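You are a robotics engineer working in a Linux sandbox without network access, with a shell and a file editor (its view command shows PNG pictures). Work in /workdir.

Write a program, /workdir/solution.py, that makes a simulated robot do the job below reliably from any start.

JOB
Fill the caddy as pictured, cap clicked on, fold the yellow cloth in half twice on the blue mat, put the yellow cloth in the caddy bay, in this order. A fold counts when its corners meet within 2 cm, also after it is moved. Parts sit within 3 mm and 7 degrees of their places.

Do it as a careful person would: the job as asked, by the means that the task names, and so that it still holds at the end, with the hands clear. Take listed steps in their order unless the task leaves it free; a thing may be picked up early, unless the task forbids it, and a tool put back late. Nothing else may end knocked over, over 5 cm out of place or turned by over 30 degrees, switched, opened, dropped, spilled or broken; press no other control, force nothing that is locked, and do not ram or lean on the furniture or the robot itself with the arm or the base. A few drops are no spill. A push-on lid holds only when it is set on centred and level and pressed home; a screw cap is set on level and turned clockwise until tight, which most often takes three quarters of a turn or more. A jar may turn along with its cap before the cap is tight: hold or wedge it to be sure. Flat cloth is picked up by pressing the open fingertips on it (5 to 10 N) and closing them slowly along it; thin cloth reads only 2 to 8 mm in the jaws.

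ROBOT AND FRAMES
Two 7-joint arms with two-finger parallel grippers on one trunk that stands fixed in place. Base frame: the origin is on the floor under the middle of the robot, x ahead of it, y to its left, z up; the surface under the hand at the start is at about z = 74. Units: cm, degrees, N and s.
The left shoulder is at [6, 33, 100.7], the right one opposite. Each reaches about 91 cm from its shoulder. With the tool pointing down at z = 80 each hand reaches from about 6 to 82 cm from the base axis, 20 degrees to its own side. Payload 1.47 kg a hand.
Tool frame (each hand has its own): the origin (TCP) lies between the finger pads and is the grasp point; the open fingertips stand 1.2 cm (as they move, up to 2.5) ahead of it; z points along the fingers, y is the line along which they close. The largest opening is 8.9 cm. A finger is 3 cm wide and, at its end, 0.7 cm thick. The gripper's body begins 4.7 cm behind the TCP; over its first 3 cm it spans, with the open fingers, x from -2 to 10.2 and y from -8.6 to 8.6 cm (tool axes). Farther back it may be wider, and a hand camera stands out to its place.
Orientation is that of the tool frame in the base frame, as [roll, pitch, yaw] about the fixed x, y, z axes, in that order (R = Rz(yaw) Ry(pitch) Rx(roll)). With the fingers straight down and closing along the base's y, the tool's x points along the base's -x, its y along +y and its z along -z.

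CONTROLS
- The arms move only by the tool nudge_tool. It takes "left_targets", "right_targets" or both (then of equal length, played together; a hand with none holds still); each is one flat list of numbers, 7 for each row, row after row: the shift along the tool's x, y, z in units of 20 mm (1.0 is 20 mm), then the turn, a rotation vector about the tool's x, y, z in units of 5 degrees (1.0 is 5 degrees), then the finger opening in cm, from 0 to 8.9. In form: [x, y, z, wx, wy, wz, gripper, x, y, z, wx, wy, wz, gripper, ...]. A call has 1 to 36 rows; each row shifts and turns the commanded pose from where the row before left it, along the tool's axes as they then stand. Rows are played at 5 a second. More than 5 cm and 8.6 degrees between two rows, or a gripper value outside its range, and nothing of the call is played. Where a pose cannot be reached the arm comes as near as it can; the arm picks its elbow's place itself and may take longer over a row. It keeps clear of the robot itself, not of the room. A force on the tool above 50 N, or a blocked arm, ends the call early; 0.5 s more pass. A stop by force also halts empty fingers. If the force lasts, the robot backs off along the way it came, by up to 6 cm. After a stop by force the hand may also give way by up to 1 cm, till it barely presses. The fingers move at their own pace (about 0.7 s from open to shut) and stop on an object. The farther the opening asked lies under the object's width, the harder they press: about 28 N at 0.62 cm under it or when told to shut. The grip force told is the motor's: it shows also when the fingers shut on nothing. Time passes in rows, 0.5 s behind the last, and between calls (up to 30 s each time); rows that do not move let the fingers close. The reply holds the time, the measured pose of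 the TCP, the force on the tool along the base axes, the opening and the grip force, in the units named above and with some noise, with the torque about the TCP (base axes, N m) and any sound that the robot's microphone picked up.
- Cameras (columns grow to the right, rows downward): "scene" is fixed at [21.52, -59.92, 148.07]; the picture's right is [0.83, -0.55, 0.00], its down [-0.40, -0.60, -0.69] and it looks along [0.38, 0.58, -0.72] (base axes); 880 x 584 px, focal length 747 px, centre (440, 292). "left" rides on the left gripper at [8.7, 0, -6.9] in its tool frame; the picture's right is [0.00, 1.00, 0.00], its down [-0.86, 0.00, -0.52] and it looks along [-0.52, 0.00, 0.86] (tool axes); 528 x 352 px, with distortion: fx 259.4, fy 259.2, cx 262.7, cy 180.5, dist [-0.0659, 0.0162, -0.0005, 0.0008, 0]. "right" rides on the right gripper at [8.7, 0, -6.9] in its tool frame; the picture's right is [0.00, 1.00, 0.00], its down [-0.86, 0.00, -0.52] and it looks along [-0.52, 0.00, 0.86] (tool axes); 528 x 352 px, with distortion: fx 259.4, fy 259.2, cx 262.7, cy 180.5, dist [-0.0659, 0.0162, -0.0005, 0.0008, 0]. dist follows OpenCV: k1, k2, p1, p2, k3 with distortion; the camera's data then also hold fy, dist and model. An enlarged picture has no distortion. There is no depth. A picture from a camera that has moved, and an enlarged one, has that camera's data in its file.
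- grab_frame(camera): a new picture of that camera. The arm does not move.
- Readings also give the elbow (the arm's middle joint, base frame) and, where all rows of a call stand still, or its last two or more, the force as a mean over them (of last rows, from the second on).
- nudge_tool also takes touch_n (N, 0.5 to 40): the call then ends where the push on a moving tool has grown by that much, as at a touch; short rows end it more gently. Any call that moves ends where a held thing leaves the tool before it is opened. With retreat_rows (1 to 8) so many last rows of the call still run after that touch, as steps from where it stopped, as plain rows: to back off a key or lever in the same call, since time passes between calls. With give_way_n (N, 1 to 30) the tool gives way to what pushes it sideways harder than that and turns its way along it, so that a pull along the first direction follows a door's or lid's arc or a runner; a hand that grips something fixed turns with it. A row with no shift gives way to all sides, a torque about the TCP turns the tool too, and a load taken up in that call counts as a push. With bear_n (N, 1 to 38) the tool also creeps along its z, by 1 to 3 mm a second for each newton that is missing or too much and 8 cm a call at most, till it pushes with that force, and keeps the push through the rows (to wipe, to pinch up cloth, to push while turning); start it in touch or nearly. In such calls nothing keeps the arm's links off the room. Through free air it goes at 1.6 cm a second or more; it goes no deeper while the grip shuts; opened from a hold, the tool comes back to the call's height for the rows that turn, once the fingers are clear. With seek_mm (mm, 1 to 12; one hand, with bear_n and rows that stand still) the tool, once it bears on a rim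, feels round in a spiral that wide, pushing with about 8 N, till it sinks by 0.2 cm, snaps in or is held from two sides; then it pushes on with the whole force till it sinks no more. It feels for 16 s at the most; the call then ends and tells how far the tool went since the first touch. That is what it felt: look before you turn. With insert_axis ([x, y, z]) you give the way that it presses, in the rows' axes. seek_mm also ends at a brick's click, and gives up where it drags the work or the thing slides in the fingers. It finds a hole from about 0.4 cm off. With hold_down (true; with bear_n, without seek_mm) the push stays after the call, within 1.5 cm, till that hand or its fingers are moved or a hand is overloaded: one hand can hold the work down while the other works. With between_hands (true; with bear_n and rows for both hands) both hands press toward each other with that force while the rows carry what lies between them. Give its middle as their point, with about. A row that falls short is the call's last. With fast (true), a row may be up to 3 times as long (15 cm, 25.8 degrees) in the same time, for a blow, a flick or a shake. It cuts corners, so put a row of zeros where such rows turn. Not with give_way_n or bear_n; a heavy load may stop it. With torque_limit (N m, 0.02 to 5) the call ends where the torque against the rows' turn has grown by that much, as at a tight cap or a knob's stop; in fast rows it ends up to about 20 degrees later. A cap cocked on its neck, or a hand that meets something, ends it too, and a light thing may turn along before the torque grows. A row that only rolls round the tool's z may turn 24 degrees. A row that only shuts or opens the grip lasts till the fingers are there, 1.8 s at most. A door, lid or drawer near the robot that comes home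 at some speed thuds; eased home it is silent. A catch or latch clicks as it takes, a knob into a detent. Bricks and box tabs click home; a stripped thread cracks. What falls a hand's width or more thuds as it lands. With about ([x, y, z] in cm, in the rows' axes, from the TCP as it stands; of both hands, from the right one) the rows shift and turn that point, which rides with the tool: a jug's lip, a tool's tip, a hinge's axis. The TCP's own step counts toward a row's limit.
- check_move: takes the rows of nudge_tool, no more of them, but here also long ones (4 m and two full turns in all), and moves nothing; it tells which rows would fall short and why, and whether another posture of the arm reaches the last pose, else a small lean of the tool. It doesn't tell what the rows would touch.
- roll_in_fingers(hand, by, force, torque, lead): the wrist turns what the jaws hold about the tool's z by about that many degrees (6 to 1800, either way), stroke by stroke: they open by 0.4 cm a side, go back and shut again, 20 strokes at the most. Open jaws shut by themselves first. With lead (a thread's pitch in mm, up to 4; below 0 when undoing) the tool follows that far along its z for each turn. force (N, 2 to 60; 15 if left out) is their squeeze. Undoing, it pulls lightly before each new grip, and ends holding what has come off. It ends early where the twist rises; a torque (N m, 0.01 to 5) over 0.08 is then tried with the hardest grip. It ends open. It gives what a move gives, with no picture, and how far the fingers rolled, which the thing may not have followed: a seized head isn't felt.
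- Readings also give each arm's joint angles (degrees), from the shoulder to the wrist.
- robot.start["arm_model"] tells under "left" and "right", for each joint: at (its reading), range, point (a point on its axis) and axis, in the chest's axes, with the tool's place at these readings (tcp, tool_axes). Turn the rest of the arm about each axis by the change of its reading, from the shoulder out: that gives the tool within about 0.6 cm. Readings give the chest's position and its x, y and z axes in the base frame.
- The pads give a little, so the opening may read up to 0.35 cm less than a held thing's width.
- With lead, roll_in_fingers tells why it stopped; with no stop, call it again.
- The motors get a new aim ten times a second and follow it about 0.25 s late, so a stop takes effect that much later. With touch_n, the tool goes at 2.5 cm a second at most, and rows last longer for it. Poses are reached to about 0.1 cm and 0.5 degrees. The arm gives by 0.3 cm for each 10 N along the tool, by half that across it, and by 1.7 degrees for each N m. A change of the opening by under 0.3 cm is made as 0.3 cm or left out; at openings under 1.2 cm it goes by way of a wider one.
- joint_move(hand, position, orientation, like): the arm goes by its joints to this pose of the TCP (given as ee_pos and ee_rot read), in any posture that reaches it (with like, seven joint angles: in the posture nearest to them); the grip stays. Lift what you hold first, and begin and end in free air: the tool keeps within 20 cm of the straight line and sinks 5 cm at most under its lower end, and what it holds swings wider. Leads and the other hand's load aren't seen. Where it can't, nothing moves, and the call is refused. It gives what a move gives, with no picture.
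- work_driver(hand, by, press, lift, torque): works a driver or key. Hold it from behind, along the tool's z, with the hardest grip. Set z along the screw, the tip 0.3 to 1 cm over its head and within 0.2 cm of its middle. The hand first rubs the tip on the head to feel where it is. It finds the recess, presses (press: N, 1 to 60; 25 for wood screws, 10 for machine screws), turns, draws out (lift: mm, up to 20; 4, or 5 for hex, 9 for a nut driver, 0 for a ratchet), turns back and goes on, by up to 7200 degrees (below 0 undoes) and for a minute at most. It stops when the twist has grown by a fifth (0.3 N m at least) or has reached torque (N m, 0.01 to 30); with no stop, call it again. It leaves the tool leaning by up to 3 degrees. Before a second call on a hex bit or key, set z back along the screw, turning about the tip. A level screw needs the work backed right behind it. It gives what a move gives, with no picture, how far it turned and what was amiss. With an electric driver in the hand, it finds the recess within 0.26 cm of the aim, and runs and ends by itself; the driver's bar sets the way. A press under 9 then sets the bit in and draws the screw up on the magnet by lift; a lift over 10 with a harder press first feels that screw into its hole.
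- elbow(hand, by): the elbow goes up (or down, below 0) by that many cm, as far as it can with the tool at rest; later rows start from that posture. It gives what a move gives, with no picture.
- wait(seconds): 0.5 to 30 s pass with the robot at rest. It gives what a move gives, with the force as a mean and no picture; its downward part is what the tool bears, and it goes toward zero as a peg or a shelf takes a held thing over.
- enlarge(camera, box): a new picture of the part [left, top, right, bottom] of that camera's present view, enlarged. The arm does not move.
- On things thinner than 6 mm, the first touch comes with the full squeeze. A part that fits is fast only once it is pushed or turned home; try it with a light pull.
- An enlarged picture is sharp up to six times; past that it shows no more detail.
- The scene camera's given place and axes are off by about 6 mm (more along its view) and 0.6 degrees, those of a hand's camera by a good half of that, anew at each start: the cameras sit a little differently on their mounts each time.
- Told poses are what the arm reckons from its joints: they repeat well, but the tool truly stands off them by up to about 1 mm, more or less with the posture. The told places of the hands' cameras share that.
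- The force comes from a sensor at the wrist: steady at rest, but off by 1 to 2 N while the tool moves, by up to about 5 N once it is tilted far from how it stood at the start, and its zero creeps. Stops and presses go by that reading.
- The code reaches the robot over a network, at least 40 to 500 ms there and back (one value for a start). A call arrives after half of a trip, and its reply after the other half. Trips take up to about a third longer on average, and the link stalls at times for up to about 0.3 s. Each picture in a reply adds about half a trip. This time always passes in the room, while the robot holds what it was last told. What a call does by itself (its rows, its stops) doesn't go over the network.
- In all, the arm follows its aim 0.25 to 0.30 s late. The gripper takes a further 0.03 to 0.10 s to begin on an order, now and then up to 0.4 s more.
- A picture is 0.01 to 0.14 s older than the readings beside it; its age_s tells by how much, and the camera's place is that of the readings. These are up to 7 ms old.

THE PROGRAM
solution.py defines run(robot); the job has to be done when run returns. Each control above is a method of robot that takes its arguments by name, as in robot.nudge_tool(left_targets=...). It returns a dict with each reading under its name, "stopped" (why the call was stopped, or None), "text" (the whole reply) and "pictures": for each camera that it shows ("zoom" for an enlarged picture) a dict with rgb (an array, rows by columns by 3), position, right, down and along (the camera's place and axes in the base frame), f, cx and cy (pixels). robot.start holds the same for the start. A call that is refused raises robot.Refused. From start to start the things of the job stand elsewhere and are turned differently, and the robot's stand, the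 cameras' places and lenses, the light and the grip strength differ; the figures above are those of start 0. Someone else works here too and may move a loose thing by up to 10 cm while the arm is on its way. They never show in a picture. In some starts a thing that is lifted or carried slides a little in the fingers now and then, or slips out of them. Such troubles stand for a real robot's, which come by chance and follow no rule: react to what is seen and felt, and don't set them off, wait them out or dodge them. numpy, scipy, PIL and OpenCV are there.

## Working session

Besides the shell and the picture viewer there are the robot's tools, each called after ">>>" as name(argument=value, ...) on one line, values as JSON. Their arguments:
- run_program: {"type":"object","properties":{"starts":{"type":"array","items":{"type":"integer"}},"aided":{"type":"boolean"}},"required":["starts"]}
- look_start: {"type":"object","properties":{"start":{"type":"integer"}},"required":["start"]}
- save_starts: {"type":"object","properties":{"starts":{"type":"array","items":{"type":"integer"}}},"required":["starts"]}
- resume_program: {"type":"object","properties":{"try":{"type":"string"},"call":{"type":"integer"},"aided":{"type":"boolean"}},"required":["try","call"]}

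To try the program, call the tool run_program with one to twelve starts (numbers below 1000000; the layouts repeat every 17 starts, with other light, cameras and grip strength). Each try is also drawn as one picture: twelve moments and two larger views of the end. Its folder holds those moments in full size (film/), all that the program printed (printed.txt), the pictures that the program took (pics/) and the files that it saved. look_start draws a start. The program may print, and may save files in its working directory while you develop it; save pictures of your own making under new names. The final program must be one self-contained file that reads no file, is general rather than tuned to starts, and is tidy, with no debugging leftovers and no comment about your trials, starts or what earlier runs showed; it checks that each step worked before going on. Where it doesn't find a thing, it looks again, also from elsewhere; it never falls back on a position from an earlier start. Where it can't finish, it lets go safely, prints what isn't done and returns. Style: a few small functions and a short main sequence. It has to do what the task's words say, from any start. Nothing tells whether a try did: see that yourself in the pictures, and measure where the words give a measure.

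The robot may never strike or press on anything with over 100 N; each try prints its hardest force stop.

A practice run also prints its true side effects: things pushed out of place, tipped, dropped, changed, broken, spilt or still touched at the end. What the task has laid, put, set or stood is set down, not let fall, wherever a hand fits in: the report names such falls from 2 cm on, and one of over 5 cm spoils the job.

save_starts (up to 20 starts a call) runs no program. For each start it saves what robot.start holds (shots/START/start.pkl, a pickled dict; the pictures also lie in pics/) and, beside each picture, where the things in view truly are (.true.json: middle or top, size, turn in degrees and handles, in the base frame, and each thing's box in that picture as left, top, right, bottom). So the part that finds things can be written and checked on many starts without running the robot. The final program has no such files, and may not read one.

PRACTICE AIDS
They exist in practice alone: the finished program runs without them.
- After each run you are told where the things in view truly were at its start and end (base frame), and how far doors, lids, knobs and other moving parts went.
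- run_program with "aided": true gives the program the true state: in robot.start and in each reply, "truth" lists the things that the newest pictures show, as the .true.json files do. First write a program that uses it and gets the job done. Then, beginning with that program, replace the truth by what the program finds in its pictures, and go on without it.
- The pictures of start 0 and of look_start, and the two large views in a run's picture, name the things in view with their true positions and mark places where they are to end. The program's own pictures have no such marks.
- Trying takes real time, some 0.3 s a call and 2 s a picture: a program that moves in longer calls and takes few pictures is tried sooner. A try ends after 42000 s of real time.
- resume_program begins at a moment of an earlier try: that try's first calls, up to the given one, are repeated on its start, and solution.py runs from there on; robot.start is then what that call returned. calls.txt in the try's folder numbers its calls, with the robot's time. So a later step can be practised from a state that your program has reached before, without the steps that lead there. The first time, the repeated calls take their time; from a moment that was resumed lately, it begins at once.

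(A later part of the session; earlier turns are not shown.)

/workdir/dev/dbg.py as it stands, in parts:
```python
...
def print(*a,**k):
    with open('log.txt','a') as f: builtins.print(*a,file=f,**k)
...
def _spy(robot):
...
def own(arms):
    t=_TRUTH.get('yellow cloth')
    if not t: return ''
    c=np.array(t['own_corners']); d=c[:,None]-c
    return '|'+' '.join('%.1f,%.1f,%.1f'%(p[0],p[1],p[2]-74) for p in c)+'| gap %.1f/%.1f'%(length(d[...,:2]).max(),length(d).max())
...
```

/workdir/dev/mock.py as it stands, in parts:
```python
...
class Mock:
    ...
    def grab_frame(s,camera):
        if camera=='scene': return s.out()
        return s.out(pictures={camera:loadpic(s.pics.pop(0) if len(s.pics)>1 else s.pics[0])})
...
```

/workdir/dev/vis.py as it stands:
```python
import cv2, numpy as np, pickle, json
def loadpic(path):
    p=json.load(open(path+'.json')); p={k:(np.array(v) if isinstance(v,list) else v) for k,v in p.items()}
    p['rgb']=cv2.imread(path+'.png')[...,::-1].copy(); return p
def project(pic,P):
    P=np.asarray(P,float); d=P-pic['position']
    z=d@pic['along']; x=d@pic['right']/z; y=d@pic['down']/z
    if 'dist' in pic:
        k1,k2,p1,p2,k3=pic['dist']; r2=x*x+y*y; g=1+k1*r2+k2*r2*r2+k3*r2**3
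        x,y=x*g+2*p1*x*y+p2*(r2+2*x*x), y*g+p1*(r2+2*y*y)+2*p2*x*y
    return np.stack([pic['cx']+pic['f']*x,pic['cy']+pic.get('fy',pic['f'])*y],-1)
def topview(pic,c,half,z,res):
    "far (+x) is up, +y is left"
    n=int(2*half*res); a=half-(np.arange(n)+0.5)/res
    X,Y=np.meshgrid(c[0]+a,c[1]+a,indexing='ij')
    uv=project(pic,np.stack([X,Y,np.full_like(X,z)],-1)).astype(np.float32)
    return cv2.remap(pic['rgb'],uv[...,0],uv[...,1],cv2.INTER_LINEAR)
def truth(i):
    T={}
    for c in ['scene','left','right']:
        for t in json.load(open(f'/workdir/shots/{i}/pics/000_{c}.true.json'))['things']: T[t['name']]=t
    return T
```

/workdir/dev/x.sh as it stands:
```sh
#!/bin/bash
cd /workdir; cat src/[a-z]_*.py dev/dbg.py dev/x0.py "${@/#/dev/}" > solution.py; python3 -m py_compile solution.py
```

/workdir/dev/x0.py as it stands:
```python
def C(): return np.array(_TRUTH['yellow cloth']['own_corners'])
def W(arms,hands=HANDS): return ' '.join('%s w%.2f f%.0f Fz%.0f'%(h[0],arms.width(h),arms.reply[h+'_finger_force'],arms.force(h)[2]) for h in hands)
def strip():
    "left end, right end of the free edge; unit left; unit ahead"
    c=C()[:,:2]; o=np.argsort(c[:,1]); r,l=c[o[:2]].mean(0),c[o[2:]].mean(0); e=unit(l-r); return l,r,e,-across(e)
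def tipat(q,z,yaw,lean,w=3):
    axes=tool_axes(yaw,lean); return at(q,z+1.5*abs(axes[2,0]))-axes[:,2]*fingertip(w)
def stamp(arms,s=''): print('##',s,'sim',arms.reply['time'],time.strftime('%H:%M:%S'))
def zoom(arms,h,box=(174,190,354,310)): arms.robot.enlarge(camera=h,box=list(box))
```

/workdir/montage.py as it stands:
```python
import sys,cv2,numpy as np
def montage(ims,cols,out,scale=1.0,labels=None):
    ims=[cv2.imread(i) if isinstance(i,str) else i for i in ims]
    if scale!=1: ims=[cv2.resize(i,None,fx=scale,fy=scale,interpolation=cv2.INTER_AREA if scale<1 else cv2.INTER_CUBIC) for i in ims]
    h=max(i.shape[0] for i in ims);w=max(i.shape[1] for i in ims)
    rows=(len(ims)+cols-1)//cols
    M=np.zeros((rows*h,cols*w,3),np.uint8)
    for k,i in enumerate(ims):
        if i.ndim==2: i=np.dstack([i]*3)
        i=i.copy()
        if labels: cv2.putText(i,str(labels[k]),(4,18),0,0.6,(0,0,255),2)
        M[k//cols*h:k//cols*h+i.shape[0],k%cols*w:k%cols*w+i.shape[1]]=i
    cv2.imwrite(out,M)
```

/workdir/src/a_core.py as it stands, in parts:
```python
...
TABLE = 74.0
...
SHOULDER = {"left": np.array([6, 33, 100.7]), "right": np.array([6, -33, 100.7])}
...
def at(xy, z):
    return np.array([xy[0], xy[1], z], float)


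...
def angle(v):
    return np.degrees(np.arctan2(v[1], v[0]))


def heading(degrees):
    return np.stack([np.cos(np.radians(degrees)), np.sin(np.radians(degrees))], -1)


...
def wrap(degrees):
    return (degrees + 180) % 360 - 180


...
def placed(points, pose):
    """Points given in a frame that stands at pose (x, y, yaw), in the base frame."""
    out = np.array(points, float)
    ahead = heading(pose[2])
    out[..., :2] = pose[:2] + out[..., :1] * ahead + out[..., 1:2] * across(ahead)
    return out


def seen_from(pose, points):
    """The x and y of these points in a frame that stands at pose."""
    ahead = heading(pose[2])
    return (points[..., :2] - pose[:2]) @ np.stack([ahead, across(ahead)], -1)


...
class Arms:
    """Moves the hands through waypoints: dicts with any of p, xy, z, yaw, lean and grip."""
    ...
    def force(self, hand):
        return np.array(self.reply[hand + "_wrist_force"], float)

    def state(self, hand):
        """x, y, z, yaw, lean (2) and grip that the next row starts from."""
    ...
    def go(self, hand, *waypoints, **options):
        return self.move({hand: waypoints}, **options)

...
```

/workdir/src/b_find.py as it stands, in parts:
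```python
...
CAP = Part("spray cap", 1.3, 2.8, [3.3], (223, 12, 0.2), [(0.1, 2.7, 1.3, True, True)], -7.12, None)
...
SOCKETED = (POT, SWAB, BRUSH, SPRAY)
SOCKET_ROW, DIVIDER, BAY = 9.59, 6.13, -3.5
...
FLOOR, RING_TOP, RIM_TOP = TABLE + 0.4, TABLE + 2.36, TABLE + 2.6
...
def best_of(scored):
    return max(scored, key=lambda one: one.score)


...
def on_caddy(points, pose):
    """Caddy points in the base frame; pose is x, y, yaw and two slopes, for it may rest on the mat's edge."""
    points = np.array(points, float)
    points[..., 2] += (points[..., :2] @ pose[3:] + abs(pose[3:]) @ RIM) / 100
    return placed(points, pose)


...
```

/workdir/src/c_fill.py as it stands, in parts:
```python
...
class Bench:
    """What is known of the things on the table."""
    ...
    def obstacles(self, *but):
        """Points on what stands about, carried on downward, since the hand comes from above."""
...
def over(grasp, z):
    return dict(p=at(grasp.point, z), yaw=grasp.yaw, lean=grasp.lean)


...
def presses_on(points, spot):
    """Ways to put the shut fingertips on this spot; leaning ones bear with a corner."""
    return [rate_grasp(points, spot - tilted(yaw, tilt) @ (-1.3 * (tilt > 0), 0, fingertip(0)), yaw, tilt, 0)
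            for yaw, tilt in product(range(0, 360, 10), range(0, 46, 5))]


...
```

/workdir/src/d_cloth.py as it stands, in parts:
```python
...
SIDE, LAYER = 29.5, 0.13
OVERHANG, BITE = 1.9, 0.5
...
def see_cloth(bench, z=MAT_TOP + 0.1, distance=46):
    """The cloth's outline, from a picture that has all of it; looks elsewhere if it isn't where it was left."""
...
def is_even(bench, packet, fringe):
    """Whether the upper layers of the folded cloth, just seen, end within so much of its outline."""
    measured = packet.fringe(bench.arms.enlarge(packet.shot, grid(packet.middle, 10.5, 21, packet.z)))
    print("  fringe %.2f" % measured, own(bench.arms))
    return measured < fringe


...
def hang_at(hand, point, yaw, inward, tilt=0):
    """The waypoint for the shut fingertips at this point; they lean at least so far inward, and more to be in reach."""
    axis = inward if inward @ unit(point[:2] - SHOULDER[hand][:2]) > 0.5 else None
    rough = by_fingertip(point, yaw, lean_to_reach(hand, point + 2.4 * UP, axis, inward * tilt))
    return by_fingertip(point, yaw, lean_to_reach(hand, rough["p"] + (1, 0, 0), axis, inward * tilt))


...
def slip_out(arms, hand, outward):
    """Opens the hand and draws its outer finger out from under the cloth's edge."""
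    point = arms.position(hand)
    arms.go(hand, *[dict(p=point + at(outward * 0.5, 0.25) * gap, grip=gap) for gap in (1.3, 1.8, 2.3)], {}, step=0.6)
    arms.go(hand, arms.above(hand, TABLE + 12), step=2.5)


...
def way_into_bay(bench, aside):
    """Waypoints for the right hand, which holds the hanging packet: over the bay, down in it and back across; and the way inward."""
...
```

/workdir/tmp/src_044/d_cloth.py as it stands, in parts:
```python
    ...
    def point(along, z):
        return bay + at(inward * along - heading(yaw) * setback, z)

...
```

```bash
cd /workdir; for d in runs/04[4568]_start*; do if grep -q "^BAY" $d/log.txt; then echo -n "${d#runs/}: "; sed -n '/^PACKET/,$p' $d/log.txt | grep -E "^PACKET|^EDGE|freed|  over|  laid|^BAY|fringe" | sed -E 's/^ *(fringe [0-9.]+|[A-Za-z]+).*gap ([0-9.\/]+).*/\1 \2/' | tr '\n' ';' | sed 's/PACKET/\n    P/g'| cut -c1-200; echo; fi; done
```

```text
045_start0: 
    P 2.0/2.1;EDGE 1.9/2.1;freed 1.8/1.8;over 1.7/1.7;laid 1.7/1.8;BAY 2.5/2.6;

045_start1: 
    P 0.8/0.8;EDGE 0.7/1.1;freed 0.8/1.4;over 1.2/1.3;laid 1.1/1.6;BAY 0.8/0.8;

045_start11: 
    P 0.7/1.2;EDGE 0.7/1.7;freed 0.6/1.7;over 1.0/1.7;laid 1.5/2.0;BAY 1.0/1.3;

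045_start14: 
    P 0.9/1.0;EDGE 0.9/1.4;freed 1.4/1.8;over 1.6/1.7;laid 1.6/1.8;BAY 1.3/1.5;

045_start16: 
    P 0.8/1.2;EDGE 0.7/1.4;freed 0.9/1.1;over 1.3/1.4;laid 2.0/2.0;BAY 1.1/1.3;

045_start2: 
    P 1.5/1.8;EDGE 1.6/2.1;freed 1.5/1.8;over 1.5/1.6;laid 1.5/1.5;BAY 1.4/1.8;

045_start3: 
    P 0.7/0.8;EDGE 0.7/1.2;freed 0.9/1.5;over 1.3/1.4;laid 1.2/1.3;BAY 0.9/0.9;

045_start4: 
    P 0.8/1.0;EDGE 0.7/1.3;freed 0.8/1.1;over 1.1/1.1;laid 1.3/1.8;BAY 0.9/1.1;

045_start5: 
    P 1.1/1.3;EDGE 1.1/1.3;freed 1.0/1.8;over 1.3/1.6;laid 1.3/2.0;BAY 1.0/1.3;

045_start7: 
    P 1.0/1.1;EDGE 1.2/1.3;freed 1.1/1.4;over 1.1/1.3;laid 1.2/1.2;BAY 1.6/1.6;

045_start8: 
    P 6.0/6.1;EDGE 5.9/6.1;freed 5.5/6.6;over 7.9/22.6;laid 5.1/5.5;BAY 5.4/5.6;

045_start9: 
    P 1.2/1.6;EDGE 1.2/2.0;freed 1.1/1.2;over 1.2/1.2;laid 1.3/1.6;BAY 1.1/1.4;

046_start34: 
    P 1.5/1.5;fringe 1.29 1.5/1.5;EDGE 1.5/1.6;freed 1.4/1.7;over 1.3/1.6;laid 1.5/1.6;BAY 1.4/1.4;fringe 1.17 1.4/1.4;

046_start45: 
    P 0.9/1.4;fringe 0.55 0.9/1.4;EDGE 1.0/1.4;freed 0.9/1.7;over 1.1/1.7;laid 0.9/1.7;BAY 1.3/1.8;fringe 0.81 1.3/1.8;

046_start46: 
    P 1.1/1.1;fringe 0.83 1.1/1.1;EDGE 1.1/1.4;freed 1.1/1.5;over 1.1/1.3;laid 0.9/1.3;BAY 1.1/1.1;fringe 0.77 1.1/1.1;

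046_start49: 
    P 1.5/1.6;fringe 1.30 1.5/1.6;EDGE 1.5/1.6;freed 1.6/1.7;over 1.7/1.7;laid 1.6/1.7;BAY 2.0/2.0;fringe 1.07 2.0/2.0;EDGE 29.9/29.9;freed 27.5/27.9;
    P 1.7/1.7;fringe 1.42 1.7/1.7;EDGE 1.8/1.9;freed 1.9/2.1;over 1.9/2.2;laid 1.8/1.9;BAY 1.7/1.8;fringe 1.29 1.7/1.8;

048_start51: 
    P 1.5/1.8;fringe 1.10 1.5/1.8;EDGE 1.2/1.9;freed 1.5/1.5;over 1.1/1.4;laid 1.3/1.5;BAY 2.3/2.5;fringe 1.71 2.3/2.5;EDGE 29.2/29.3;freed 26.9/27.2;
    P 0.8/0.8;fringe 0.93 0.8/0.8;EDGE 0.9/0.9;freed 0.9/1.7;over 1.0/1.3;laid 1.2/1.8;BAY 1.3/1.4;fringe 0.81 1.3/1.4;

048_start53: 
    P 1.5/3.4;fringe 1.02 1.5/3.4;EDGE 1.5/3.1;freed 1.1/2.4;over 1.8/2.4;laid 1.6/2.7;BAY 0.7/1.8;fringe 0.68 0.7/1.8;

048_start54: 
    P 0.9/1.1;fringe 0.80 0.9/1.1;EDGE 0.9/1.2;freed 1.0/1.6;over 1.4/1.6;laid 1.1/1.8;BAY 0.9/1.1;fringe 0.68 0.9/1.1;

048_start58: 
    P 1.0/1.1;fringe 0.36 1.0/1.1;EDGE 1.1/1.6;freed 1.1/1.2;over 1.3/1.3;laid 1.6/1.6;BAY 2.1/2.6;fringe 1.23 2.1/2.6;

048_start59: 
    P 1.1/1.4;fringe 1.32 1.1/1.4;EDGE 0.9/1.6;freed 1.2/1.4;over 1.2/1.2;laid 1.6/1.7;BAY 1.1/1.6;fringe 1.32 1.1/1.6;

048_start60: 
    P 0.5/0.9;fringe 0.42 0.5/0.9;EDGE 0.6/1.1;freed 1.1/1.8;over 1.4/1.7;laid 1.3/2.0;BAY 0.5/0.9;fringe 0.26 0.5/0.9;

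048_start61: 
    P 0.6/1.1;fringe 0.62 0.6/1.1;EDGE 0.7/1.4;freed 0.9/1.6;over 1.8/1.9;laid 1.4/1.9;BAY 0.9/1.5;fringe 0.47 0.9/1.5;

048_start63: 
    P 1.6/1.6;fringe 0.64 1.6/1.6;EDGE 1.4/1.5;freed 1.3/1.8;over 0.9/1.7;laid 1.0/1.2;BAY 1.0/1.1;fringe 0.55 1.0/1.1;

048_start65: 
    P 0.5/1.1;fringe 0.75 0.5/1.1;EDGE 0.5/1.2;freed 0.6/1.4;over 0.9/1.4;laid 1.3/1.7;BAY 0.9/1.2;fringe 0.79 0.9/1.2;
```

```bash
cd /workdir; cat dev/zs.py; python3 dev/zs.py 048 58,51,53,59,54,60
```

```text
import sys,glob,re; sys.path.insert(0,'/workdir'); sys.path.insert(0,'/workdir/dev')
from vis import *
from montage import montage
ims=[];lab=[]
for s in sys.argv[2].split(','):
    d=f'/workdir/runs/{sys.argv[1]}_start{s}'; L=open(d+'/log.txt').read().split('\n')
    I=[k for k,l in enumerate(L) if 'fringe' in l]
    for f,i in zip(sorted(glob.glob(d+'/pics/*zoom.png')),I):
        c=np.array(re.findall(r'SEE \[\s*(\S+)\s+(\S+?)\s*\]','\n'.join(L[:i]))[-1],float); R=17
        im=topview(loadpic(f[:-4]),c,9,74.7,R)[...,::-1].copy()
        for q in [[float(v) for v in t.split(',')] for t in L[i].split('|')[1].split()]: cv2.circle(im,(int((9-(q[1]-c[1]))*R),int((9-(q[0]-c[0]))*R)),2,(255,0,0),-1)
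        ims.append(im); lab.append(f'{s} f'+L[i].split()[1]+L[i].split('|')[2])
montage(ims,5,'/workdir/tmp/z.png',1,lab)
```

View /workdir/tmp/z.png

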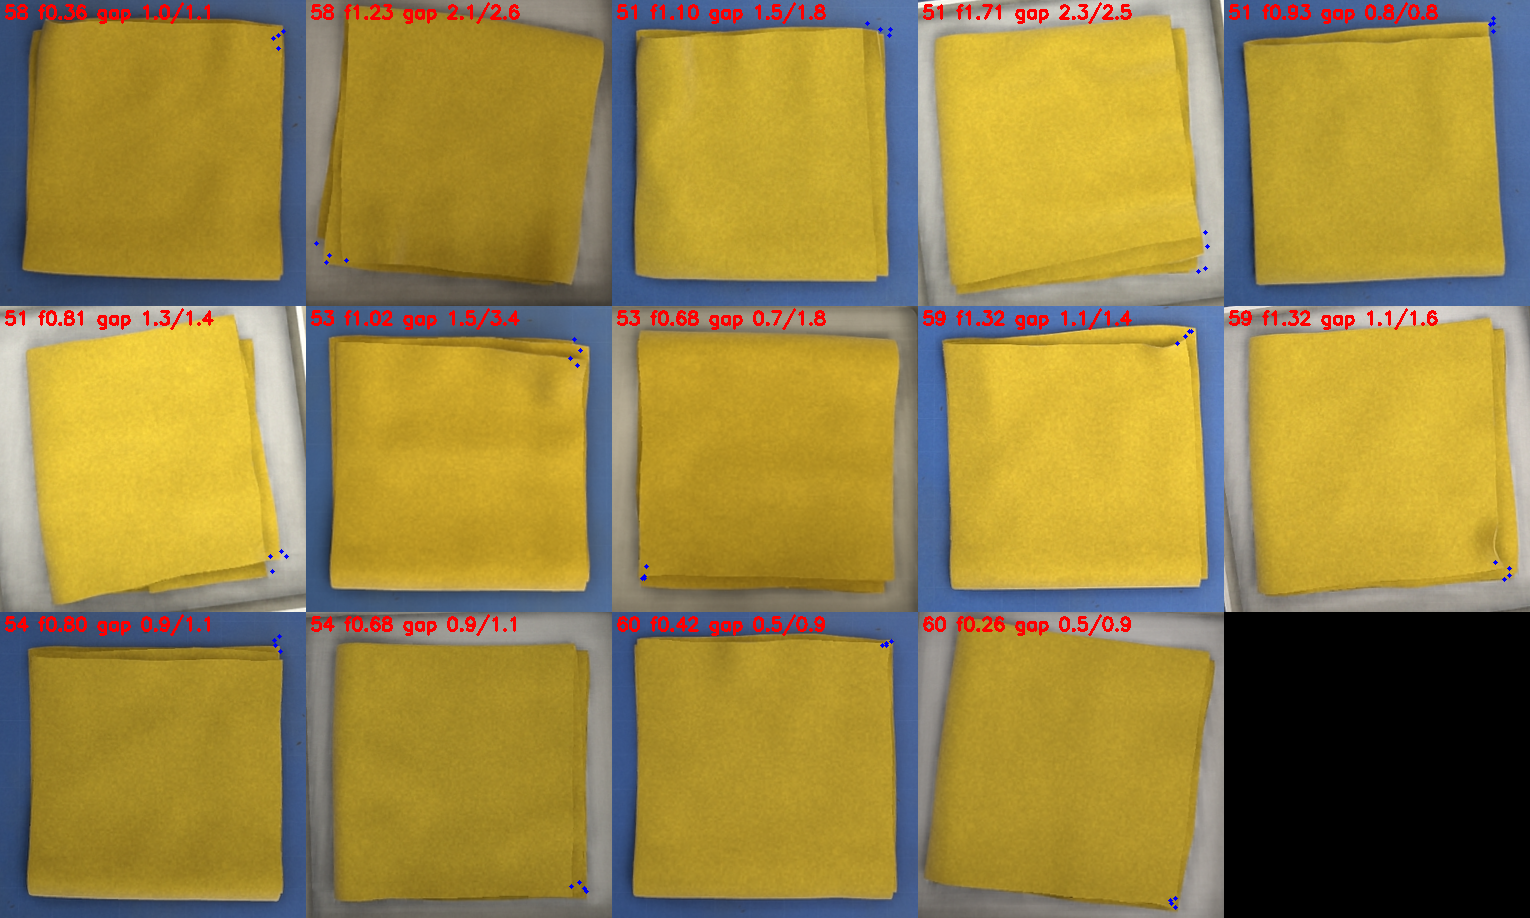

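```bash
cd /workdir; ls dev; tail -8 runs/048_start58/calls.txt; grep -n "zoom\|enlarge" runs/048_start53/calls.txt runs/048_start58/calls.txt runs/048_start51/calls.txt; grep LAYOUT runs/048_start5[138]/log.txt; cat dev/ed.py dev/m3.py
```

```text
b.sh
data.py
dbg.py
dry.py
e1.py
e10.py
e11.py
e12.py
e13.py
e14.py
e15.py
e16.py
e17.py
e18.py
e19.py
e2.py
e20.py
e3.py
e4.py
e5.py
e6.py
e7.py
e8.py
e9.py
ed.py
f1.py
f2.py
fl.sh
kin.py
last.sh
lastn.sh
lg.sh
lib0.py
lib1.py
lib2.py
lib3.py
lib4.py
lib5.py
m1.py
m2.py
m3.py
m4.py
m5.py
mk.sh
mock.py
mon.py
old_b_find.txt
old_c_fill.txt
old_d_cloth.txt
old_d_cloth2.txt
old_d_cloth3.txt
old_d_cloth4.txt
pairs.py
pairs2.py
pairs3.py
pairs4.py
seq.py
slides.py
sum.sh
t_cls.py
t_drop.py
t_flat.py
t_lie.py
t_loc.py
t_plan.py
t_turn.py
t_wide.py
tab.py
v.py
vis.py
x.sh
x0.py
x1.py
x2.py
zs.py
294 703.8 s nudge_tool
295 705.6 s nudge_tool
296 708.0 s nudge_tool
297 709.4 s nudge_tool
298 711.5 s nudge_tool
299 711.8 s grab_frame
300 712.5 s enlarge
301 714.9 s nudge_tool
runs/048_start53/calls.txt:206:206 438.9 s enlarge
runs/048_start53/calls.txt:241:241 517.9 s enlarge
runs/048_start58/calls.txt:265:265 627.1 s enlarge
runs/048_start58/calls.txt:300:300 712.5 s enlarge
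runs/048_start51/calls.txt:231:231 464.9 s enlarge
runs/048_start51/calls.txt:267:267 542.7 s enlarge
runs/048_start51/calls.txt:381:381 794.2 s enlarge
runs/048_start51/calls.txt:417:417 869.5 s enlarge
runs/048_start51/log.txt:LAYOUT 0 {'rounds': 12, 'attempts': 2} edge 34.52499999999997
runs/048_start53/log.txt:LAYOUT 2 {'rounds': 12, 'attempts': 2} edge 39.72499999999997
runs/048_start58/log.txt:LAYOUT 7 {'rounds': 12, 'attempts': 2} edge 34.72499999999997
A,B,C,D,M='/workdir/src/a_core.py','/workdir/src/b_find.py','/workdir/src/c_fill.py','/workdir/src/d_cloth.py','/workdir/src/z_main.py'
def sub(f,a,b):
    s=open(f).read(); assert s.count(a)==1,(f,a,s.count(a)); open(f,'w').write(s.replace(a,b))
MATS={(55,13,56,-10):0,(50,8,52,-12):1,(60,8,72,-27):2,(45,13,48,-19):3,(60,8,64,-29):4,(60,18,65,-13):5,(60,8,67,-20):6,(55,13,58,-24):7,(70,3,74,-17):8,(50,13,54,-9):9,(55,18,60,-13):10,(70,3,75,-28):11,(60,8,63,-15):12,(60,8,66,-17):13,(70,13,75,-18):14,(60,13,66,-15):15,(60,18,67,-6):16}
def layout(bench): return MATS[min(MATS,key=lambda k:length(np.array(k)-np.r_[bench.mat,bench.caddy[:2]]))]
def run(robot):
    arms=Arms(_spy(robot)); stamp(arms); bench=Bench(arms); k=layout(bench); PARAM.update(VAR.get(k,{})); print('LAYOUT',k,PARAM,'edge',bench.edge)
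    try:
        if PARAM.get('fill'): fill_caddy(bench); print('FILLED')
        else: bench.loose={}; bench.seated=[*SOCKETED,CAP]
        fold_and_stow(bench); print('DONE')
    except (Upset,Stuck,robot.Refused) as e: print('END',repr(e))
    stamp(arms)
```

```bash
cd /workdir; cp -r src tmp/src_048; head -1 runs/048_start58/log.txt; head -1 runs/048_start51/log.txt; cat > dev/r0.py <<'E'
def rebuild(robot,mat,caddy,edge,mount):
    arms=Arms(_spy(robot)); b=Bench.__new__(Bench); b.arms=arms; b.loose={}; b.seated=[*SOCKETED,CAP]; b.mat=np.array(mat,float); b.caddy=np.array(caddy,float); b.edge=edge
    arms.mount['right']=np.array(mount,float); b.cloth=on_caddy([0,BAY,FLOOR],b.caddy)[:2]; return b
def peek(b,s):
    b.arms.robot.grab_frame(camera='right'); print(s,own(b.arms),b.arms.force('right'))
E
cat > dev/r1.py <<'E'
def run(robot):
    b=rebuild(robot,(55,13),[57.58,-23.63,90.52,-0.18,-0.21],34.72,np.zeros(6)); arms=b.arms; arms.grip['right']=0
    print('start',own(arms),arms.state('right'))
    way,inward=way_into_bay(b,3)
    arms.go("right", *way[2:], step=1.5); print('laid',own(arms))
    slip_out(arms,'right',-inward); print('out',own(arms))
    for inset in (2.0,3.5):
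        c=C()[:,:2].mean(0); mid=b.cloth; d=seen_from(b.caddy,c)-(0,BAY); spot=placed(seen_from(b.caddy,c)-np.sign(d)*inset,b.caddy)
        press=best_of(presses_on(b.obstacles(),at(spot,FLOOR+0.5))); print(press)
        arms.go("right", dict(over(press, TABLE + 10), grip=0), dict(z=press.point[2] + 2))
        arms.go("right", dict(z=press.point[2] - 0.4), step=0.5, touch_n=3); print('pressed',own(arms),arms.force('right'))
        arms.go('right',dict(z=TABLE+10),{},{},step=2); print('lifted',own(arms))
    p=see_cloth(b,FLOOR+0.4,34); is_even(b,p,1)
E
dev/x.sh r0.py r1.py
```

```text
CAL [ 57.55 -23.59  90.39  -0.06  -0.35  -0.06   0.16   0.09   0.22  -0.03  -0.05] 0.9056224899598394
CAL [55.6  -9.75  7.59 -0.04  0.92  0.03  0.11 -0.39 -0.03 -0.34  0.22] 0.8890562248995985
```

>>> resume_program(try="048_start58", call=293, aided=true)

```text
start 58: the program ran to its end; ended at 727 s after 13 calls; force stops 0; side effects: none; picture: runs/049_start58/film.png
truly, at the start (base frame, cm): white caddy middle [57.5, -23.6, 75.3], turned 90.0 degrees; screen spray middle [67.4, -9.0, 79.3], turned 37.0 degrees; dust brush middle [39.3, -22.4, 78.4], turned -72.0 degrees; swab tube middle [38.8, -27.5, 78.0], turned -95.0 degrees; cleaning putty pot middle [38.6, -12.7, 76.1], turned -159.0 degrees; spray cap middle [40.1, -34.3, 75.4], turned -26.0 degrees; yellow cloth middle [59.1, 39.0, 75.7], its own corners [[60.0, 46.0, 74.2], [54.9, 39.1, 74.1], [58.1, 26.1, 74.2], [68.3, 43.5, 74.1]], 26% lying open; blue mat top [55.2, 13.5, 74.1], turned -90.0 degrees; caddy bay top [61.0, -23.6, 74.4], turned 90.0 degrees; white charging lead middle [47.6, -41.5, 74.2]; wide white plug middle [59.0, -38.8, 74.4], turned -90.0 degrees
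truly, at the end (base frame, cm): white caddy middle [57.5, -23.6, 75.3], turned 91.0 degrees; screen spray middle [48.0, -30.9, 79.7], turned 37.0 degrees; dust brush middle [48.0, -26.3, 78.8], turned -32.0 degrees; swab tube middle [47.9, -22.5, 78.4], turned -74.0 degrees; cleaning putty pot middle [47.9, -17.2, 76.5], turned -179.0 degrees; spray cap middle [48.0, -30.9, 84.0], turned -115.0 degrees; yellow cloth middle [61.1, -23.5, 74.8], its own corners [[54.7, -17.1, 75.3], [54.6, -16.0, 75.0], [55.2, -15.7, 74.6], [55.9, -15.2, 74.5]], 27% lying open; blue mat top [55.2, 13.5, 74.1], turned -90.0 degrees; caddy bay top [61.0, -23.6, 74.4], turned 91.0 degrees; wide white plug middle [59.0, -38.8, 74.4], turned -90.0 degrees; blue cased phone middle [73.2, -40.1, 78.9], turned -90.0 degrees; white charging lead middle [47.6, -41.5, 74.2]; slim white plug middle [59.0, -44.2, 74.4], turned -90.0 degrees; wide black plug middle [59.0, -49.8, 74.4], turned -90.0 degrees; red cased phone middle [73.2, -50.5, 78.9], turned -90.0 degrees; black charging lead middle [47.6, -52.5, 74.2]
```

```bash
cd /workdir; cat runs/049_start58/log.txt | cut -c1-220
```

```text
start |54.5,-30.0,18.0 54.6,-29.4,19.0 55.1,-29.4,18.3 55.6,-29.3,18.2| gap 1.3/1.3 [ 58.81 -29.69  93.23   0.7   -0.1    0.3    0.  ]
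laid |54.5,-19.1,3.3 54.7,-17.7,3.8 55.1,-18.0,3.2 55.7,-18.1,3.1| gap 1.6/1.6
out |54.9,-17.3,2.4 54.8,-16.1,2.2 55.0,-16.4,1.2 55.9,-15.3,0.6| gap 2.2/2.9
Grasp(score=1.192146924348231, point=array([ 57.17, -18.26,  77.33]), yaw=50.000000000000014, lean=array([0., 0.]), opening=0)
pressed |54.8,-17.3,1.2 54.7,-16.0,0.9 55.4,-15.7,0.6 56.0,-15.2,0.5| gap 2.4/2.5 [0.1 0.1 2.3]
lifted |54.7,-17.2,1.4 54.6,-16.0,1.0 55.3,-15.7,0.6 55.9,-15.2,0.5| gap 2.3/2.5
Grasp(score=1.1912265701276, point=array([ 58.66, -19.49,  77.33]), yaw=40.00000000000001, lean=array([0., 0.]), opening=0)
pressed |54.8,-17.1,1.5 54.6,-16.0,1.0 55.3,-15.7,0.5 55.9,-15.2,0.5| gap 2.2/2.4 [0.5 0.7 1.4]
lifted |54.7,-17.1,1.3 54.6,-16.0,1.0 55.2,-15.7,0.6 55.9,-15.2,0.5| gap 2.2/2.4
  SEE [ 61.58 -23.75] area 221 w 15.15 d 15.34 full 0.952 turn -7.5 |54.7,-17.1,1.3 54.6,-16.0,1.0 55.2,-15.7,0.6 55.9,-15.2,0.5| gap 2.2/2.4 725.5 13:26 #0
  fringe 1.38 |54.7,-17.1,1.3 54.6,-16.0,1.0 55.2,-15.7,0.6 55.9,-15.2,0.5| gap 2.2/2.4
```

```bash
cd /workdir; cat > dev/shear.py <<'E'
import glob,re,numpy as np
np.set_printoptions(precision=1,suppress=True,linewidth=200,sign=' ',floatmode='fixed')
def cs(l): return np.array([[float(v) for v in t.split(',')] for t in l.split('|')[1].split()])
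def hd(a): return np.array([np.cos(np.radians(a)),np.sin(np.radians(a))])
R=[]
import sys
for f in sorted(sum([glob.glob(f'runs/{r}_start*/log.txt') for r in sys.argv[1:]],[])):
    P=None
    for l in open(f):
        if l.startswith('PACKET'):
            c=cs(l); o=np.argsort(-c[:,2],kind='stable'); a=float(re.search(r'pose \[\s*\S+\s+\S+\s+(\S+?)\s*\]',l)[1])
            P=(c[:,:2]-c[:,:2].mean(0))@np.array([hd(a),hd(a-90)]).T; Pz=c[:,2]
        if l.startswith('  laid') and P is not None:
            yaw=float(re.search(r'\[\s*\S+\s+\S+\s+\S+\s+(\S+)',l)[1])
        if l.startswith('BAY') and P is not None:
            c=cs(l); o=np.argsort(-(c[:,2]+Pz),kind='stable'); Bq=(c[:,:2]-c[:,:2].mean(0))@np.array([-hd(yaw),-hd(yaw-90)]).T
            print(f[5:-8].ljust(12),'u',P[o,0],'>',Bq[o,0],' v',P[o,1],'>',Bq[o,1],'z',c[o,2]-0.4,l.split('gap')[-1].strip())
            if abs(P).max()<2: R.append([P[o,0],Bq[o,0],P[o,1],Bq[o,1]])
            P=None
print(np.round(np.mean(R,0),2)); print(np.round(np.std(R,0),2))
E
python3 dev/shear.py 045 046 048
```

```text
045_start0   u [-1.0 -0.5  0.6  0.9] > [-0.8 -0.8  0.7  0.9]  v [-0.3  0.3 -0.3  0.2] > [-0.6 -0.2  1.4 -0.5] z [ 0.2  0.7  0.7  0.2] 2.5/2.6
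045_start1   u [-0.4  0.4  0.1 -0.2] > [-0.4  0.4  0.1 -0.1]  v [ 0.0 -0.1  0.3 -0.3] > [-0.2 -0.1  0.3  0.0] z [ 0.8  0.7  0.4  0.2] 0.8/0.8
045_start11  u [-0.4  0.3  0.1  0.0] > [-0.4  0.4  0.1 -0.0]  v [ 0.0  0.0  0.1 -0.2] > [-0.3 -0.4  0.2  0.5] z [ 1.1  0.9  0.3  0.1] 1.0/1.3
045_start14  u [-0.4 -0.3  0.5  0.3] > [-0.1 -0.0  0.2 -0.1]  v [-0.2  0.1 -0.0  0.2] > [-0.6 -0.5  0.5  0.7] z [ 0.8  0.6  0.2  0.1] 1.3/1.5
045_start16  u [-0.2  0.3 -0.3  0.3] > [-0.1  0.3 -0.3  0.1]  v [-0.3 -0.1  0.2  0.3] > [-0.5 -0.2  0.6  0.1] z [ 0.2  0.3  0.9  0.6] 1.1/1.3
045_start2   u [ 0.5 -1.0  0.3  0.1] > [-0.1 -0.5  0.6  0.1]  v [-0.0 -0.3  0.1  0.3] > [ 0.7 -0.6 -0.0 -0.0] z [ 1.2  0.1  0.4  0.5] 1.4/1.8
045_start3   u [-0.3  0.2  0.2 -0.1] > [-0.4  0.2  0.2  0.0]  v [-0.1 -0.2  0.2  0.0] > [-0.2 -0.3  0.3  0.2] z [ 0.8  0.5  0.4  0.1] 0.9/0.9
045_start4   u [-0.4  0.2  0.2  0.1] > [-0.3  0.4  0.1 -0.1]  v [-0.0 -0.1  0.3 -0.1] > [-0.3 -0.3  0.2  0.4] z [ 0.9  0.6  0.3  0.1] 0.9/1.1
045_start5   u [-0.6 -0.0  0.4  0.3] > [-0.6  0.1  0.3  0.3]  v [ 0.1  0.1  0.0 -0.3] > [-0.1 -0.3  0.2  0.2] z [ 0.9  0.6  0.3  0.1] 1.0/1.3
045_start7   u [ 0.1 -0.4 -0.3  0.6] > [-0.1 -0.4 -0.2  0.6]  v [-0.4  0.1 -0.0  0.3] > [ 0.8 -0.7  0.3 -0.5] z [ 0.6  0.1  0.5  0.2] 1.6/1.6
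045_start8   u [-3.1  1.2  0.7  1.3] > [-2.9  0.9  0.3  1.7]  v [-2.3  1.9  1.2 -0.8] > [-2.3  1.6  1.6 -0.9] z [ 1.6  0.4  0.3  0.2] 5.4/5.6
045_start9   u [-0.6  0.6 -0.1  0.2] > [-0.2  0.7 -0.3 -0.2]  v [-0.2 -0.1  0.4 -0.0] > [-0.6 -0.1  0.3  0.4] z [ 1.2  0.5  0.4  0.2] 1.1/1.4
046_start34  u [-0.9  0.6  0.0  0.2] > [-0.7  0.7 -0.1  0.1]  v [ 0.2  0.3  0.0 -0.5] > [-0.3 -0.1  0.1  0.2] z [ 1.0  0.9  0.4  0.2] 1.4/1.4
046_start45  u [ 0.0  0.4 -0.1 -0.4] > [ 0.0  0.4  0.1 -0.6]  v [ 0.2 -0.0  0.2 -0.3] > [ 0.0 -0.3 -0.4  0.6] z [ 1.5  1.3  0.8  0.1] 1.3/1.8
046_start46  u [-0.7  0.4  0.1  0.1] > [-0.6  0.5  0.0  0.1]  v [ 0.1  0.1 -0.1 -0.2] > [-0.1 -0.2  0.1  0.1] z [ 1.0  0.8  0.7  0.2] 1.1/1.1
046_start49  u [-0.6 -0.6  0.8  0.4] > [-0.4 -0.8  1.0  0.1]  v [-0.3  0.3  0.0 -0.1] > [-0.8  0.5 -0.3  0.6] z [ 0.7  0.3  0.1  0.1] 2.0/2.0
046_start49  u [-1.1  0.6  0.5 -0.1] > [-1.2  0.6  0.5  0.0]  v [ 0.0  0.2 -0.4  0.1] > [-0.1 -0.1  0.1  0.1] z [ 1.1  0.6  0.4  0.5] 1.7/1.8
048_start51  u [ 0.0  0.3  0.0 -0.4] > [ 0.2  0.3 -0.0 -0.5]  v [-0.1 -0.9  0.5  0.4] > [-0.5 -1.3  0.8  0.9] z [ 1.6  1.0  0.3  0.2] 2.3/2.5
048_start51  u [-0.4  0.1  0.4 -0.0] > [-0.4 -0.4  0.5  0.3]  v [ 0.0  0.1  0.1 -0.2] > [-0.2  0.7 -0.1 -0.4] z [ 0.9  1.2  0.8  0.7] 1.3/1.4
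048_start53  u [-0.7  0.2 -0.3  0.8] > [-0.5  0.1  0.2  0.2]  v [ 0.1  0.3 -0.3 -0.1] > [-0.1 -0.0 -0.0  0.1] z [ 1.8  1.1  0.3  0.1] 0.7/1.8
048_start54  u [-0.5 -0.1  0.4  0.2] > [-0.5 -0.0  0.3  0.2]  v [ 0.2 -0.1  0.1 -0.2] > [-0.1 -0.3  0.3  0.1] z [ 0.8  0.7  0.5  0.1] 0.9/1.1
048_start58  u [ 0.2  0.4 -0.0 -0.6] > [ 0.3  0.4 -0.0 -0.7]  v [-0.0  0.3 -0.3  0.0] > [-1.0  0.2  0.0  0.8] z [ 1.7  1.5  0.4  0.1] 2.1/2.6
048_start59  u [-0.4  0.2  0.2 -0.0] > [-0.4  0.3  0.2 -0.1]  v [-0.5  0.2  0.3 -0.0] > [-0.6 -0.1  0.3  0.4] z [ 1.4  1.1  0.4  0.3] 1.1/1.6
048_start60  u [-0.1  0.0  0.1 -0.1] > [-0.2  0.1  0.1 -0.1]  v [-0.0 -0.0  0.3 -0.2] > [-0.1 -0.2  0.3  0.1] z [ 1.1  0.7  0.4  0.2] 0.5/0.9
048_start61  u [-0.4  0.0  0.2  0.1] > [-0.4  0.1  0.3  0.1]  v [-0.0 -0.1  0.2 -0.1] > [-0.3 -0.2  0.2  0.2] z [ 1.4  0.8  0.2  0.1] 0.9/1.5
048_start63  u [-0.2  0.1  0.1  0.1] > [-0.3  0.3 -0.0  0.0]  v [ 0.0  0.3  0.6 -1.0] > [-0.4 -0.1  0.6 -0.1] z [ 0.9  0.7  0.4  0.2] 1.0/1.1
048_start65  u [-0.3  0.1  0.2 -0.0] > [-0.4  0.0  0.2  0.1]  v [ 0.1 -0.0  0.2 -0.2] > [ 0.3  0.0  0.1 -0.5] z [ 0.9  0.3  0.1  0.1] 0.9/1.2
[[-0.4  0.1  0.2  0.1]
 [-0.3  0.1  0.2  0.0]
 [-0.1  0.0  0.1 -0.1]
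 [-0.2 -0.2  0.2  0.2]]
[[ 0.4  0.4  0.3  0.3]
 [ 0.3  0.4  0.3  0.3]
 [ 0.2  0.2  0.2  0.3]
 [ 0.4  0.4  0.3  0.4]]
```

```bash
cd /workdir; cat > dev/r1.py <<'E'
def lay_way(bench, aside, stops):
    bay, hanging = on_caddy([0, BAY, FLOOR], bench.caddy), SIDE / 2 - OVERHANG + BITE
    outward = angle(bay - SHOULDER["right"])
    yaw = outward + 55 + min(wrap(bench.caddy[2] + np.array([0, 90, 180]) - outward + 35), key=abs)
    inward = heading(yaw - 90)
    return [hang_at("right", bay + at(inward * x - heading(yaw) * (aside - 0.7), z), yaw, inward, tilt) for x, z, tilt in stops], inward
def run(robot):
    b=rebuild(robot,(55,13),[57.58,-23.63,90.52,-0.18,-0.21],34.72,np.zeros(6)); arms=b.arms; arms.grip['right']=0
    H=13.35; way,inward=lay_way(b,3,STOPS(H,7.375-H+1.5))
    for w in way: arms.go("right", w, step=1.5); print('way',own(arms))
    OUT(arms,'right',-inward); print('out',own(arms))
    p=see_cloth(b,FLOOR+0.4,34); is_even(b,p,1)
OUT=slip_out
E
cat > dev/r2.py <<'E'
STOPS=lambda H,end:[(8.2,H+1.5,0),(8.2,H+0.3,0),(3,H-1,8),(end+1.5,0.62*H,20),(end-0.8,4,30),(end-1.0,1.6,35)]
E
dev/x.sh r0.py r1.py r2.py
```

```text
(no output)
```

>>> resume_program(try="048_start58", call=293, aided=true)

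```text
start 58: the program ran to its end; ended at 718 s after 12 calls; force stops 0; side effects: none; picture: runs/050_start58/film.png
truly, at the start (base frame, cm): white caddy middle [57.5, -23.6, 75.3], turned 90.0 degrees; screen spray middle [67.4, -9.0, 79.3], turned 37.0 degrees; dust brush middle [39.3, -22.4, 78.4], turned -72.0 degrees; swab tube middle [38.8, -27.5, 78.0], turned -95.0 degrees; cleaning putty pot middle [38.6, -12.7, 76.1], turned -159.0 degrees; spray cap middle [40.1, -34.3, 75.4], turned -26.0 degrees; yellow cloth middle [59.1, 39.0, 75.7], its own corners [[60.0, 46.0, 74.2], [54.9, 39.1, 74.1], [58.1, 26.1, 74.2], [68.3, 43.5, 74.1]], 26% lying open; blue mat top [55.2, 13.5, 74.1], turned -90.0 degrees; caddy bay top [61.0, -23.6, 74.4], turned 90.0 degrees; white charging lead middle [47.6, -41.5, 74.2]; wide white plug middle [59.0, -38.8, 74.4], turned -90.0 degrees
truly, at the end (base frame, cm): white caddy middle [57.5, -23.4, 75.3], turned 91.0 degrees; screen spray middle [48.1, -30.7, 79.7], turned 38.0 degrees; dust brush middle [48.0, -26.2, 78.8], turned -32.0 degrees; swab tube middle [47.9, -22.4, 78.4], turned -74.0 degrees; cleaning putty pot middle [47.8, -17.0, 76.5], turned -178.0 degrees; spray cap middle [48.1, -30.7, 84.0], turned -115.0 degrees; yellow cloth middle [61.0, -22.6, 74.8], its own corners [[54.3, -16.4, 75.4], [54.1, -15.3, 74.9], [54.7, -15.3, 74.5], [55.3, -15.1, 74.5]], 27% lying open; blue mat top [55.2, 13.5, 74.1], turned -90.0 degrees; caddy bay top [61.0, -23.4, 74.4], turned 91.0 degrees; wide white plug middle [59.0, -38.8, 74.4], turned -90.0 degrees; marker pen middle [19.0, 63.6, 86.9], turned 5.0 degrees; blue cased phone middle [73.2, -40.1, 78.9], turned -90.0 degrees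; white charging lead middle [47.6, -41.5, 74.2]; slim white plug middle [59.0, -44.2, 74.4], turned -90.0 degrees; wide black plug middle [59.0, -49.8, 74.4], turned -90.0 degrees; red cased phone middle [73.2, -50.5, 78.9], turned -90.0 degrees
truly, parts that move: desk fan speed dial turns from 0 (shut) to 120 (open) degrees: 0 at the start, 0 to 0 on the way, 0 at the end
```

```bash
cd /workdir; cat runs/050_start58/log.txt | cut -c1-220
```

```text
way |54.6,-32.1,16.4 54.7,-31.6,17.5 55.1,-31.5,16.8 55.7,-31.4,16.7| gap 1.3/1.3
way |54.5,-32.1,15.3 54.6,-31.5,16.3 55.0,-31.5,15.7 55.6,-31.4,15.5| gap 1.3/1.3
way |54.6,-26.7,14.0 54.7,-26.0,15.0 55.1,-26.0,14.3 55.7,-26.0,14.2| gap 1.3/1.3
way |54.5,-20.7,10.0 54.6,-19.6,10.7 55.0,-19.9,10.0 55.6,-19.9,9.9| gap 1.4/1.4
way |54.5,-18.3,5.8 54.5,-17.0,6.3 54.9,-17.3,5.6 55.6,-17.3,5.5| gap 1.5/1.5
way |54.4,-17.9,3.4 54.5,-16.5,3.7 54.9,-16.9,3.1 55.5,-17.0,3.0| gap 1.4/1.5
out |54.3,-16.4,1.4 54.1,-15.3,0.9 54.7,-15.3,0.5 55.3,-15.1,0.5| gap 1.6/1.9
  SEE [ 61.6  -22.87] area 219 w 15.10 d 15.27 full 0.952 turn -1.7 |54.3,-16.4,1.4 54.1,-15.3,0.9 54.7,-15.3,0.5 55.3,-15.1,0.5| gap 1.6/1.9 716.3 13:34 #0
  fringe 0.87 |54.3,-16.4,1.4 54.1,-15.3,0.9 54.7,-15.3,0.5 55.3,-15.1,0.5| gap 1.6/1.9
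```

```bash
cd /workdir; cat > dev/r2.py <<'E'
STOPS=lambda H,end:[(8.5,H+1.5,0),(8.5,H+0.3,0),(3,H-1,8),(end+1.5,0.62*H,18),(end-0.3,4.5,26),(end-0.4,1.6,30)]
E
dev/x.sh r0.py r1.py r2.py
```

```text
(no output)
```

>>> resume_program(try="048_start58", call=293, aided=true)

```text
start 58: the program ran to its end; ended at 718 s after 12 calls; force stops 0; side effects: none; picture: runs/051_start58/film.png
truly, at the start (base frame, cm): white caddy middle [57.5, -23.6, 75.3], turned 90.0 degrees; screen spray middle [67.4, -9.0, 79.3], turned 37.0 degrees; dust brush middle [39.3, -22.4, 78.4], turned -72.0 degrees; swab tube middle [38.8, -27.5, 78.0], turned -95.0 degrees; cleaning putty pot middle [38.6, -12.7, 76.1], turned -159.0 degrees; spray cap middle [40.1, -34.3, 75.4], turned -26.0 degrees; yellow cloth middle [59.1, 39.0, 75.7], its own corners [[60.0, 46.0, 74.2], [54.9, 39.1, 74.1], [58.1, 26.1, 74.2], [68.3, 43.5, 74.1]], 26% lying open; blue mat top [55.2, 13.5, 74.1], turned -90.0 degrees; caddy bay top [61.0, -23.6, 74.4], turned 90.0 degrees; white charging lead middle [47.6, -41.5, 74.2]; wide white plug middle [59.0, -38.8, 74.4], turned -90.0 degrees
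truly, at the end (base frame, cm): white caddy middle [57.5, -23.6, 75.3], turned 91.0 degrees; screen spray middle [48.0, -30.9, 79.7], turned 37.0 degrees; dust brush middle [48.0, -26.3, 78.8], turned -32.0 degrees; swab tube middle [47.9, -22.5, 78.4], turned -74.0 degrees; cleaning putty pot middle [47.9, -17.2, 76.5], turned -179.0 degrees; spray cap middle [48.0, -30.9, 84.0], turned -115.0 degrees; yellow cloth middle [61.1, -23.3, 74.8], its own corners [[54.4, -17.3, 75.4], [54.1, -16.0, 74.9], [54.7, -16.1, 74.5], [55.4, -15.9, 74.5]], 27% lying open; blue mat top [55.2, 13.5, 74.1], turned -90.0 degrees; caddy bay top [61.0, -23.6, 74.4], turned 91.0 degrees; wide white plug middle [59.0, -38.8, 74.4], turned -90.0 degrees; marker pen middle [19.0, 63.6, 86.9], turned 5.0 degrees; blue cased phone middle [73.2, -40.1, 78.9], turned -90.0 degrees; white charging lead middle [47.6, -41.5, 74.2]; slim white plug middle [59.0, -44.2, 74.4], turned -90.0 degrees; wide black plug middle [59.0, -49.8, 74.4], turned -90.0 degrees; red cased phone middle [73.2, -50.5, 78.9], turned -90.0 degrees
truly, parts that move: desk fan speed dial turns from 0 (shut) to 120 (open) degrees: 0 at the start, 0 to 0 on the way, 0 at the end
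```

```bash
cd /workdir; cat $(ls -d runs/*_start58 | tail -1)/log.txt | cut -c1-220
```

```text
way |54.6,-32.4,16.4 54.6,-31.8,17.5 55.1,-31.8,16.8 55.6,-31.7,16.7| gap 1.2/1.3
way |54.6,-32.3,15.4 54.7,-31.8,16.4 55.1,-31.8,15.8 55.7,-31.7,15.6| gap 1.3/1.3
way |54.5,-26.7,14.0 54.6,-26.0,14.9 55.0,-26.0,14.2 55.6,-26.0,14.1| gap 1.3/1.3
way |54.5,-20.8,9.9 54.6,-19.7,10.7 55.0,-19.9,10.1 55.6,-19.9,9.9| gap 1.4/1.4
way |54.5,-18.8,6.3 54.5,-17.5,6.8 54.9,-17.8,6.2 55.5,-17.8,6.1| gap 1.4/1.4
way |54.5,-18.6,3.3 54.6,-17.2,3.7 55.0,-17.6,3.1 55.6,-17.7,3.0| gap 1.4/1.5
out |54.4,-17.3,1.4 54.1,-16.0,0.9 54.7,-16.1,0.5 55.4,-15.9,0.5| gap 1.7/1.9
  SEE [ 61.66 -23.69] area 220 w 15.11 d 15.30 full 0.950 turn -1.4 |54.4,-17.3,1.4 54.1,-16.0,0.9 54.7,-16.1,0.5 55.4,-15.9,0.5| gap 1.7/1.9 716.9 13:43 #0
  fringe 1.04 |54.4,-17.3,1.4 54.1,-16.0,0.9 54.7,-16.1,0.5 55.4,-15.9,0.5| gap 1.7/1.9
```

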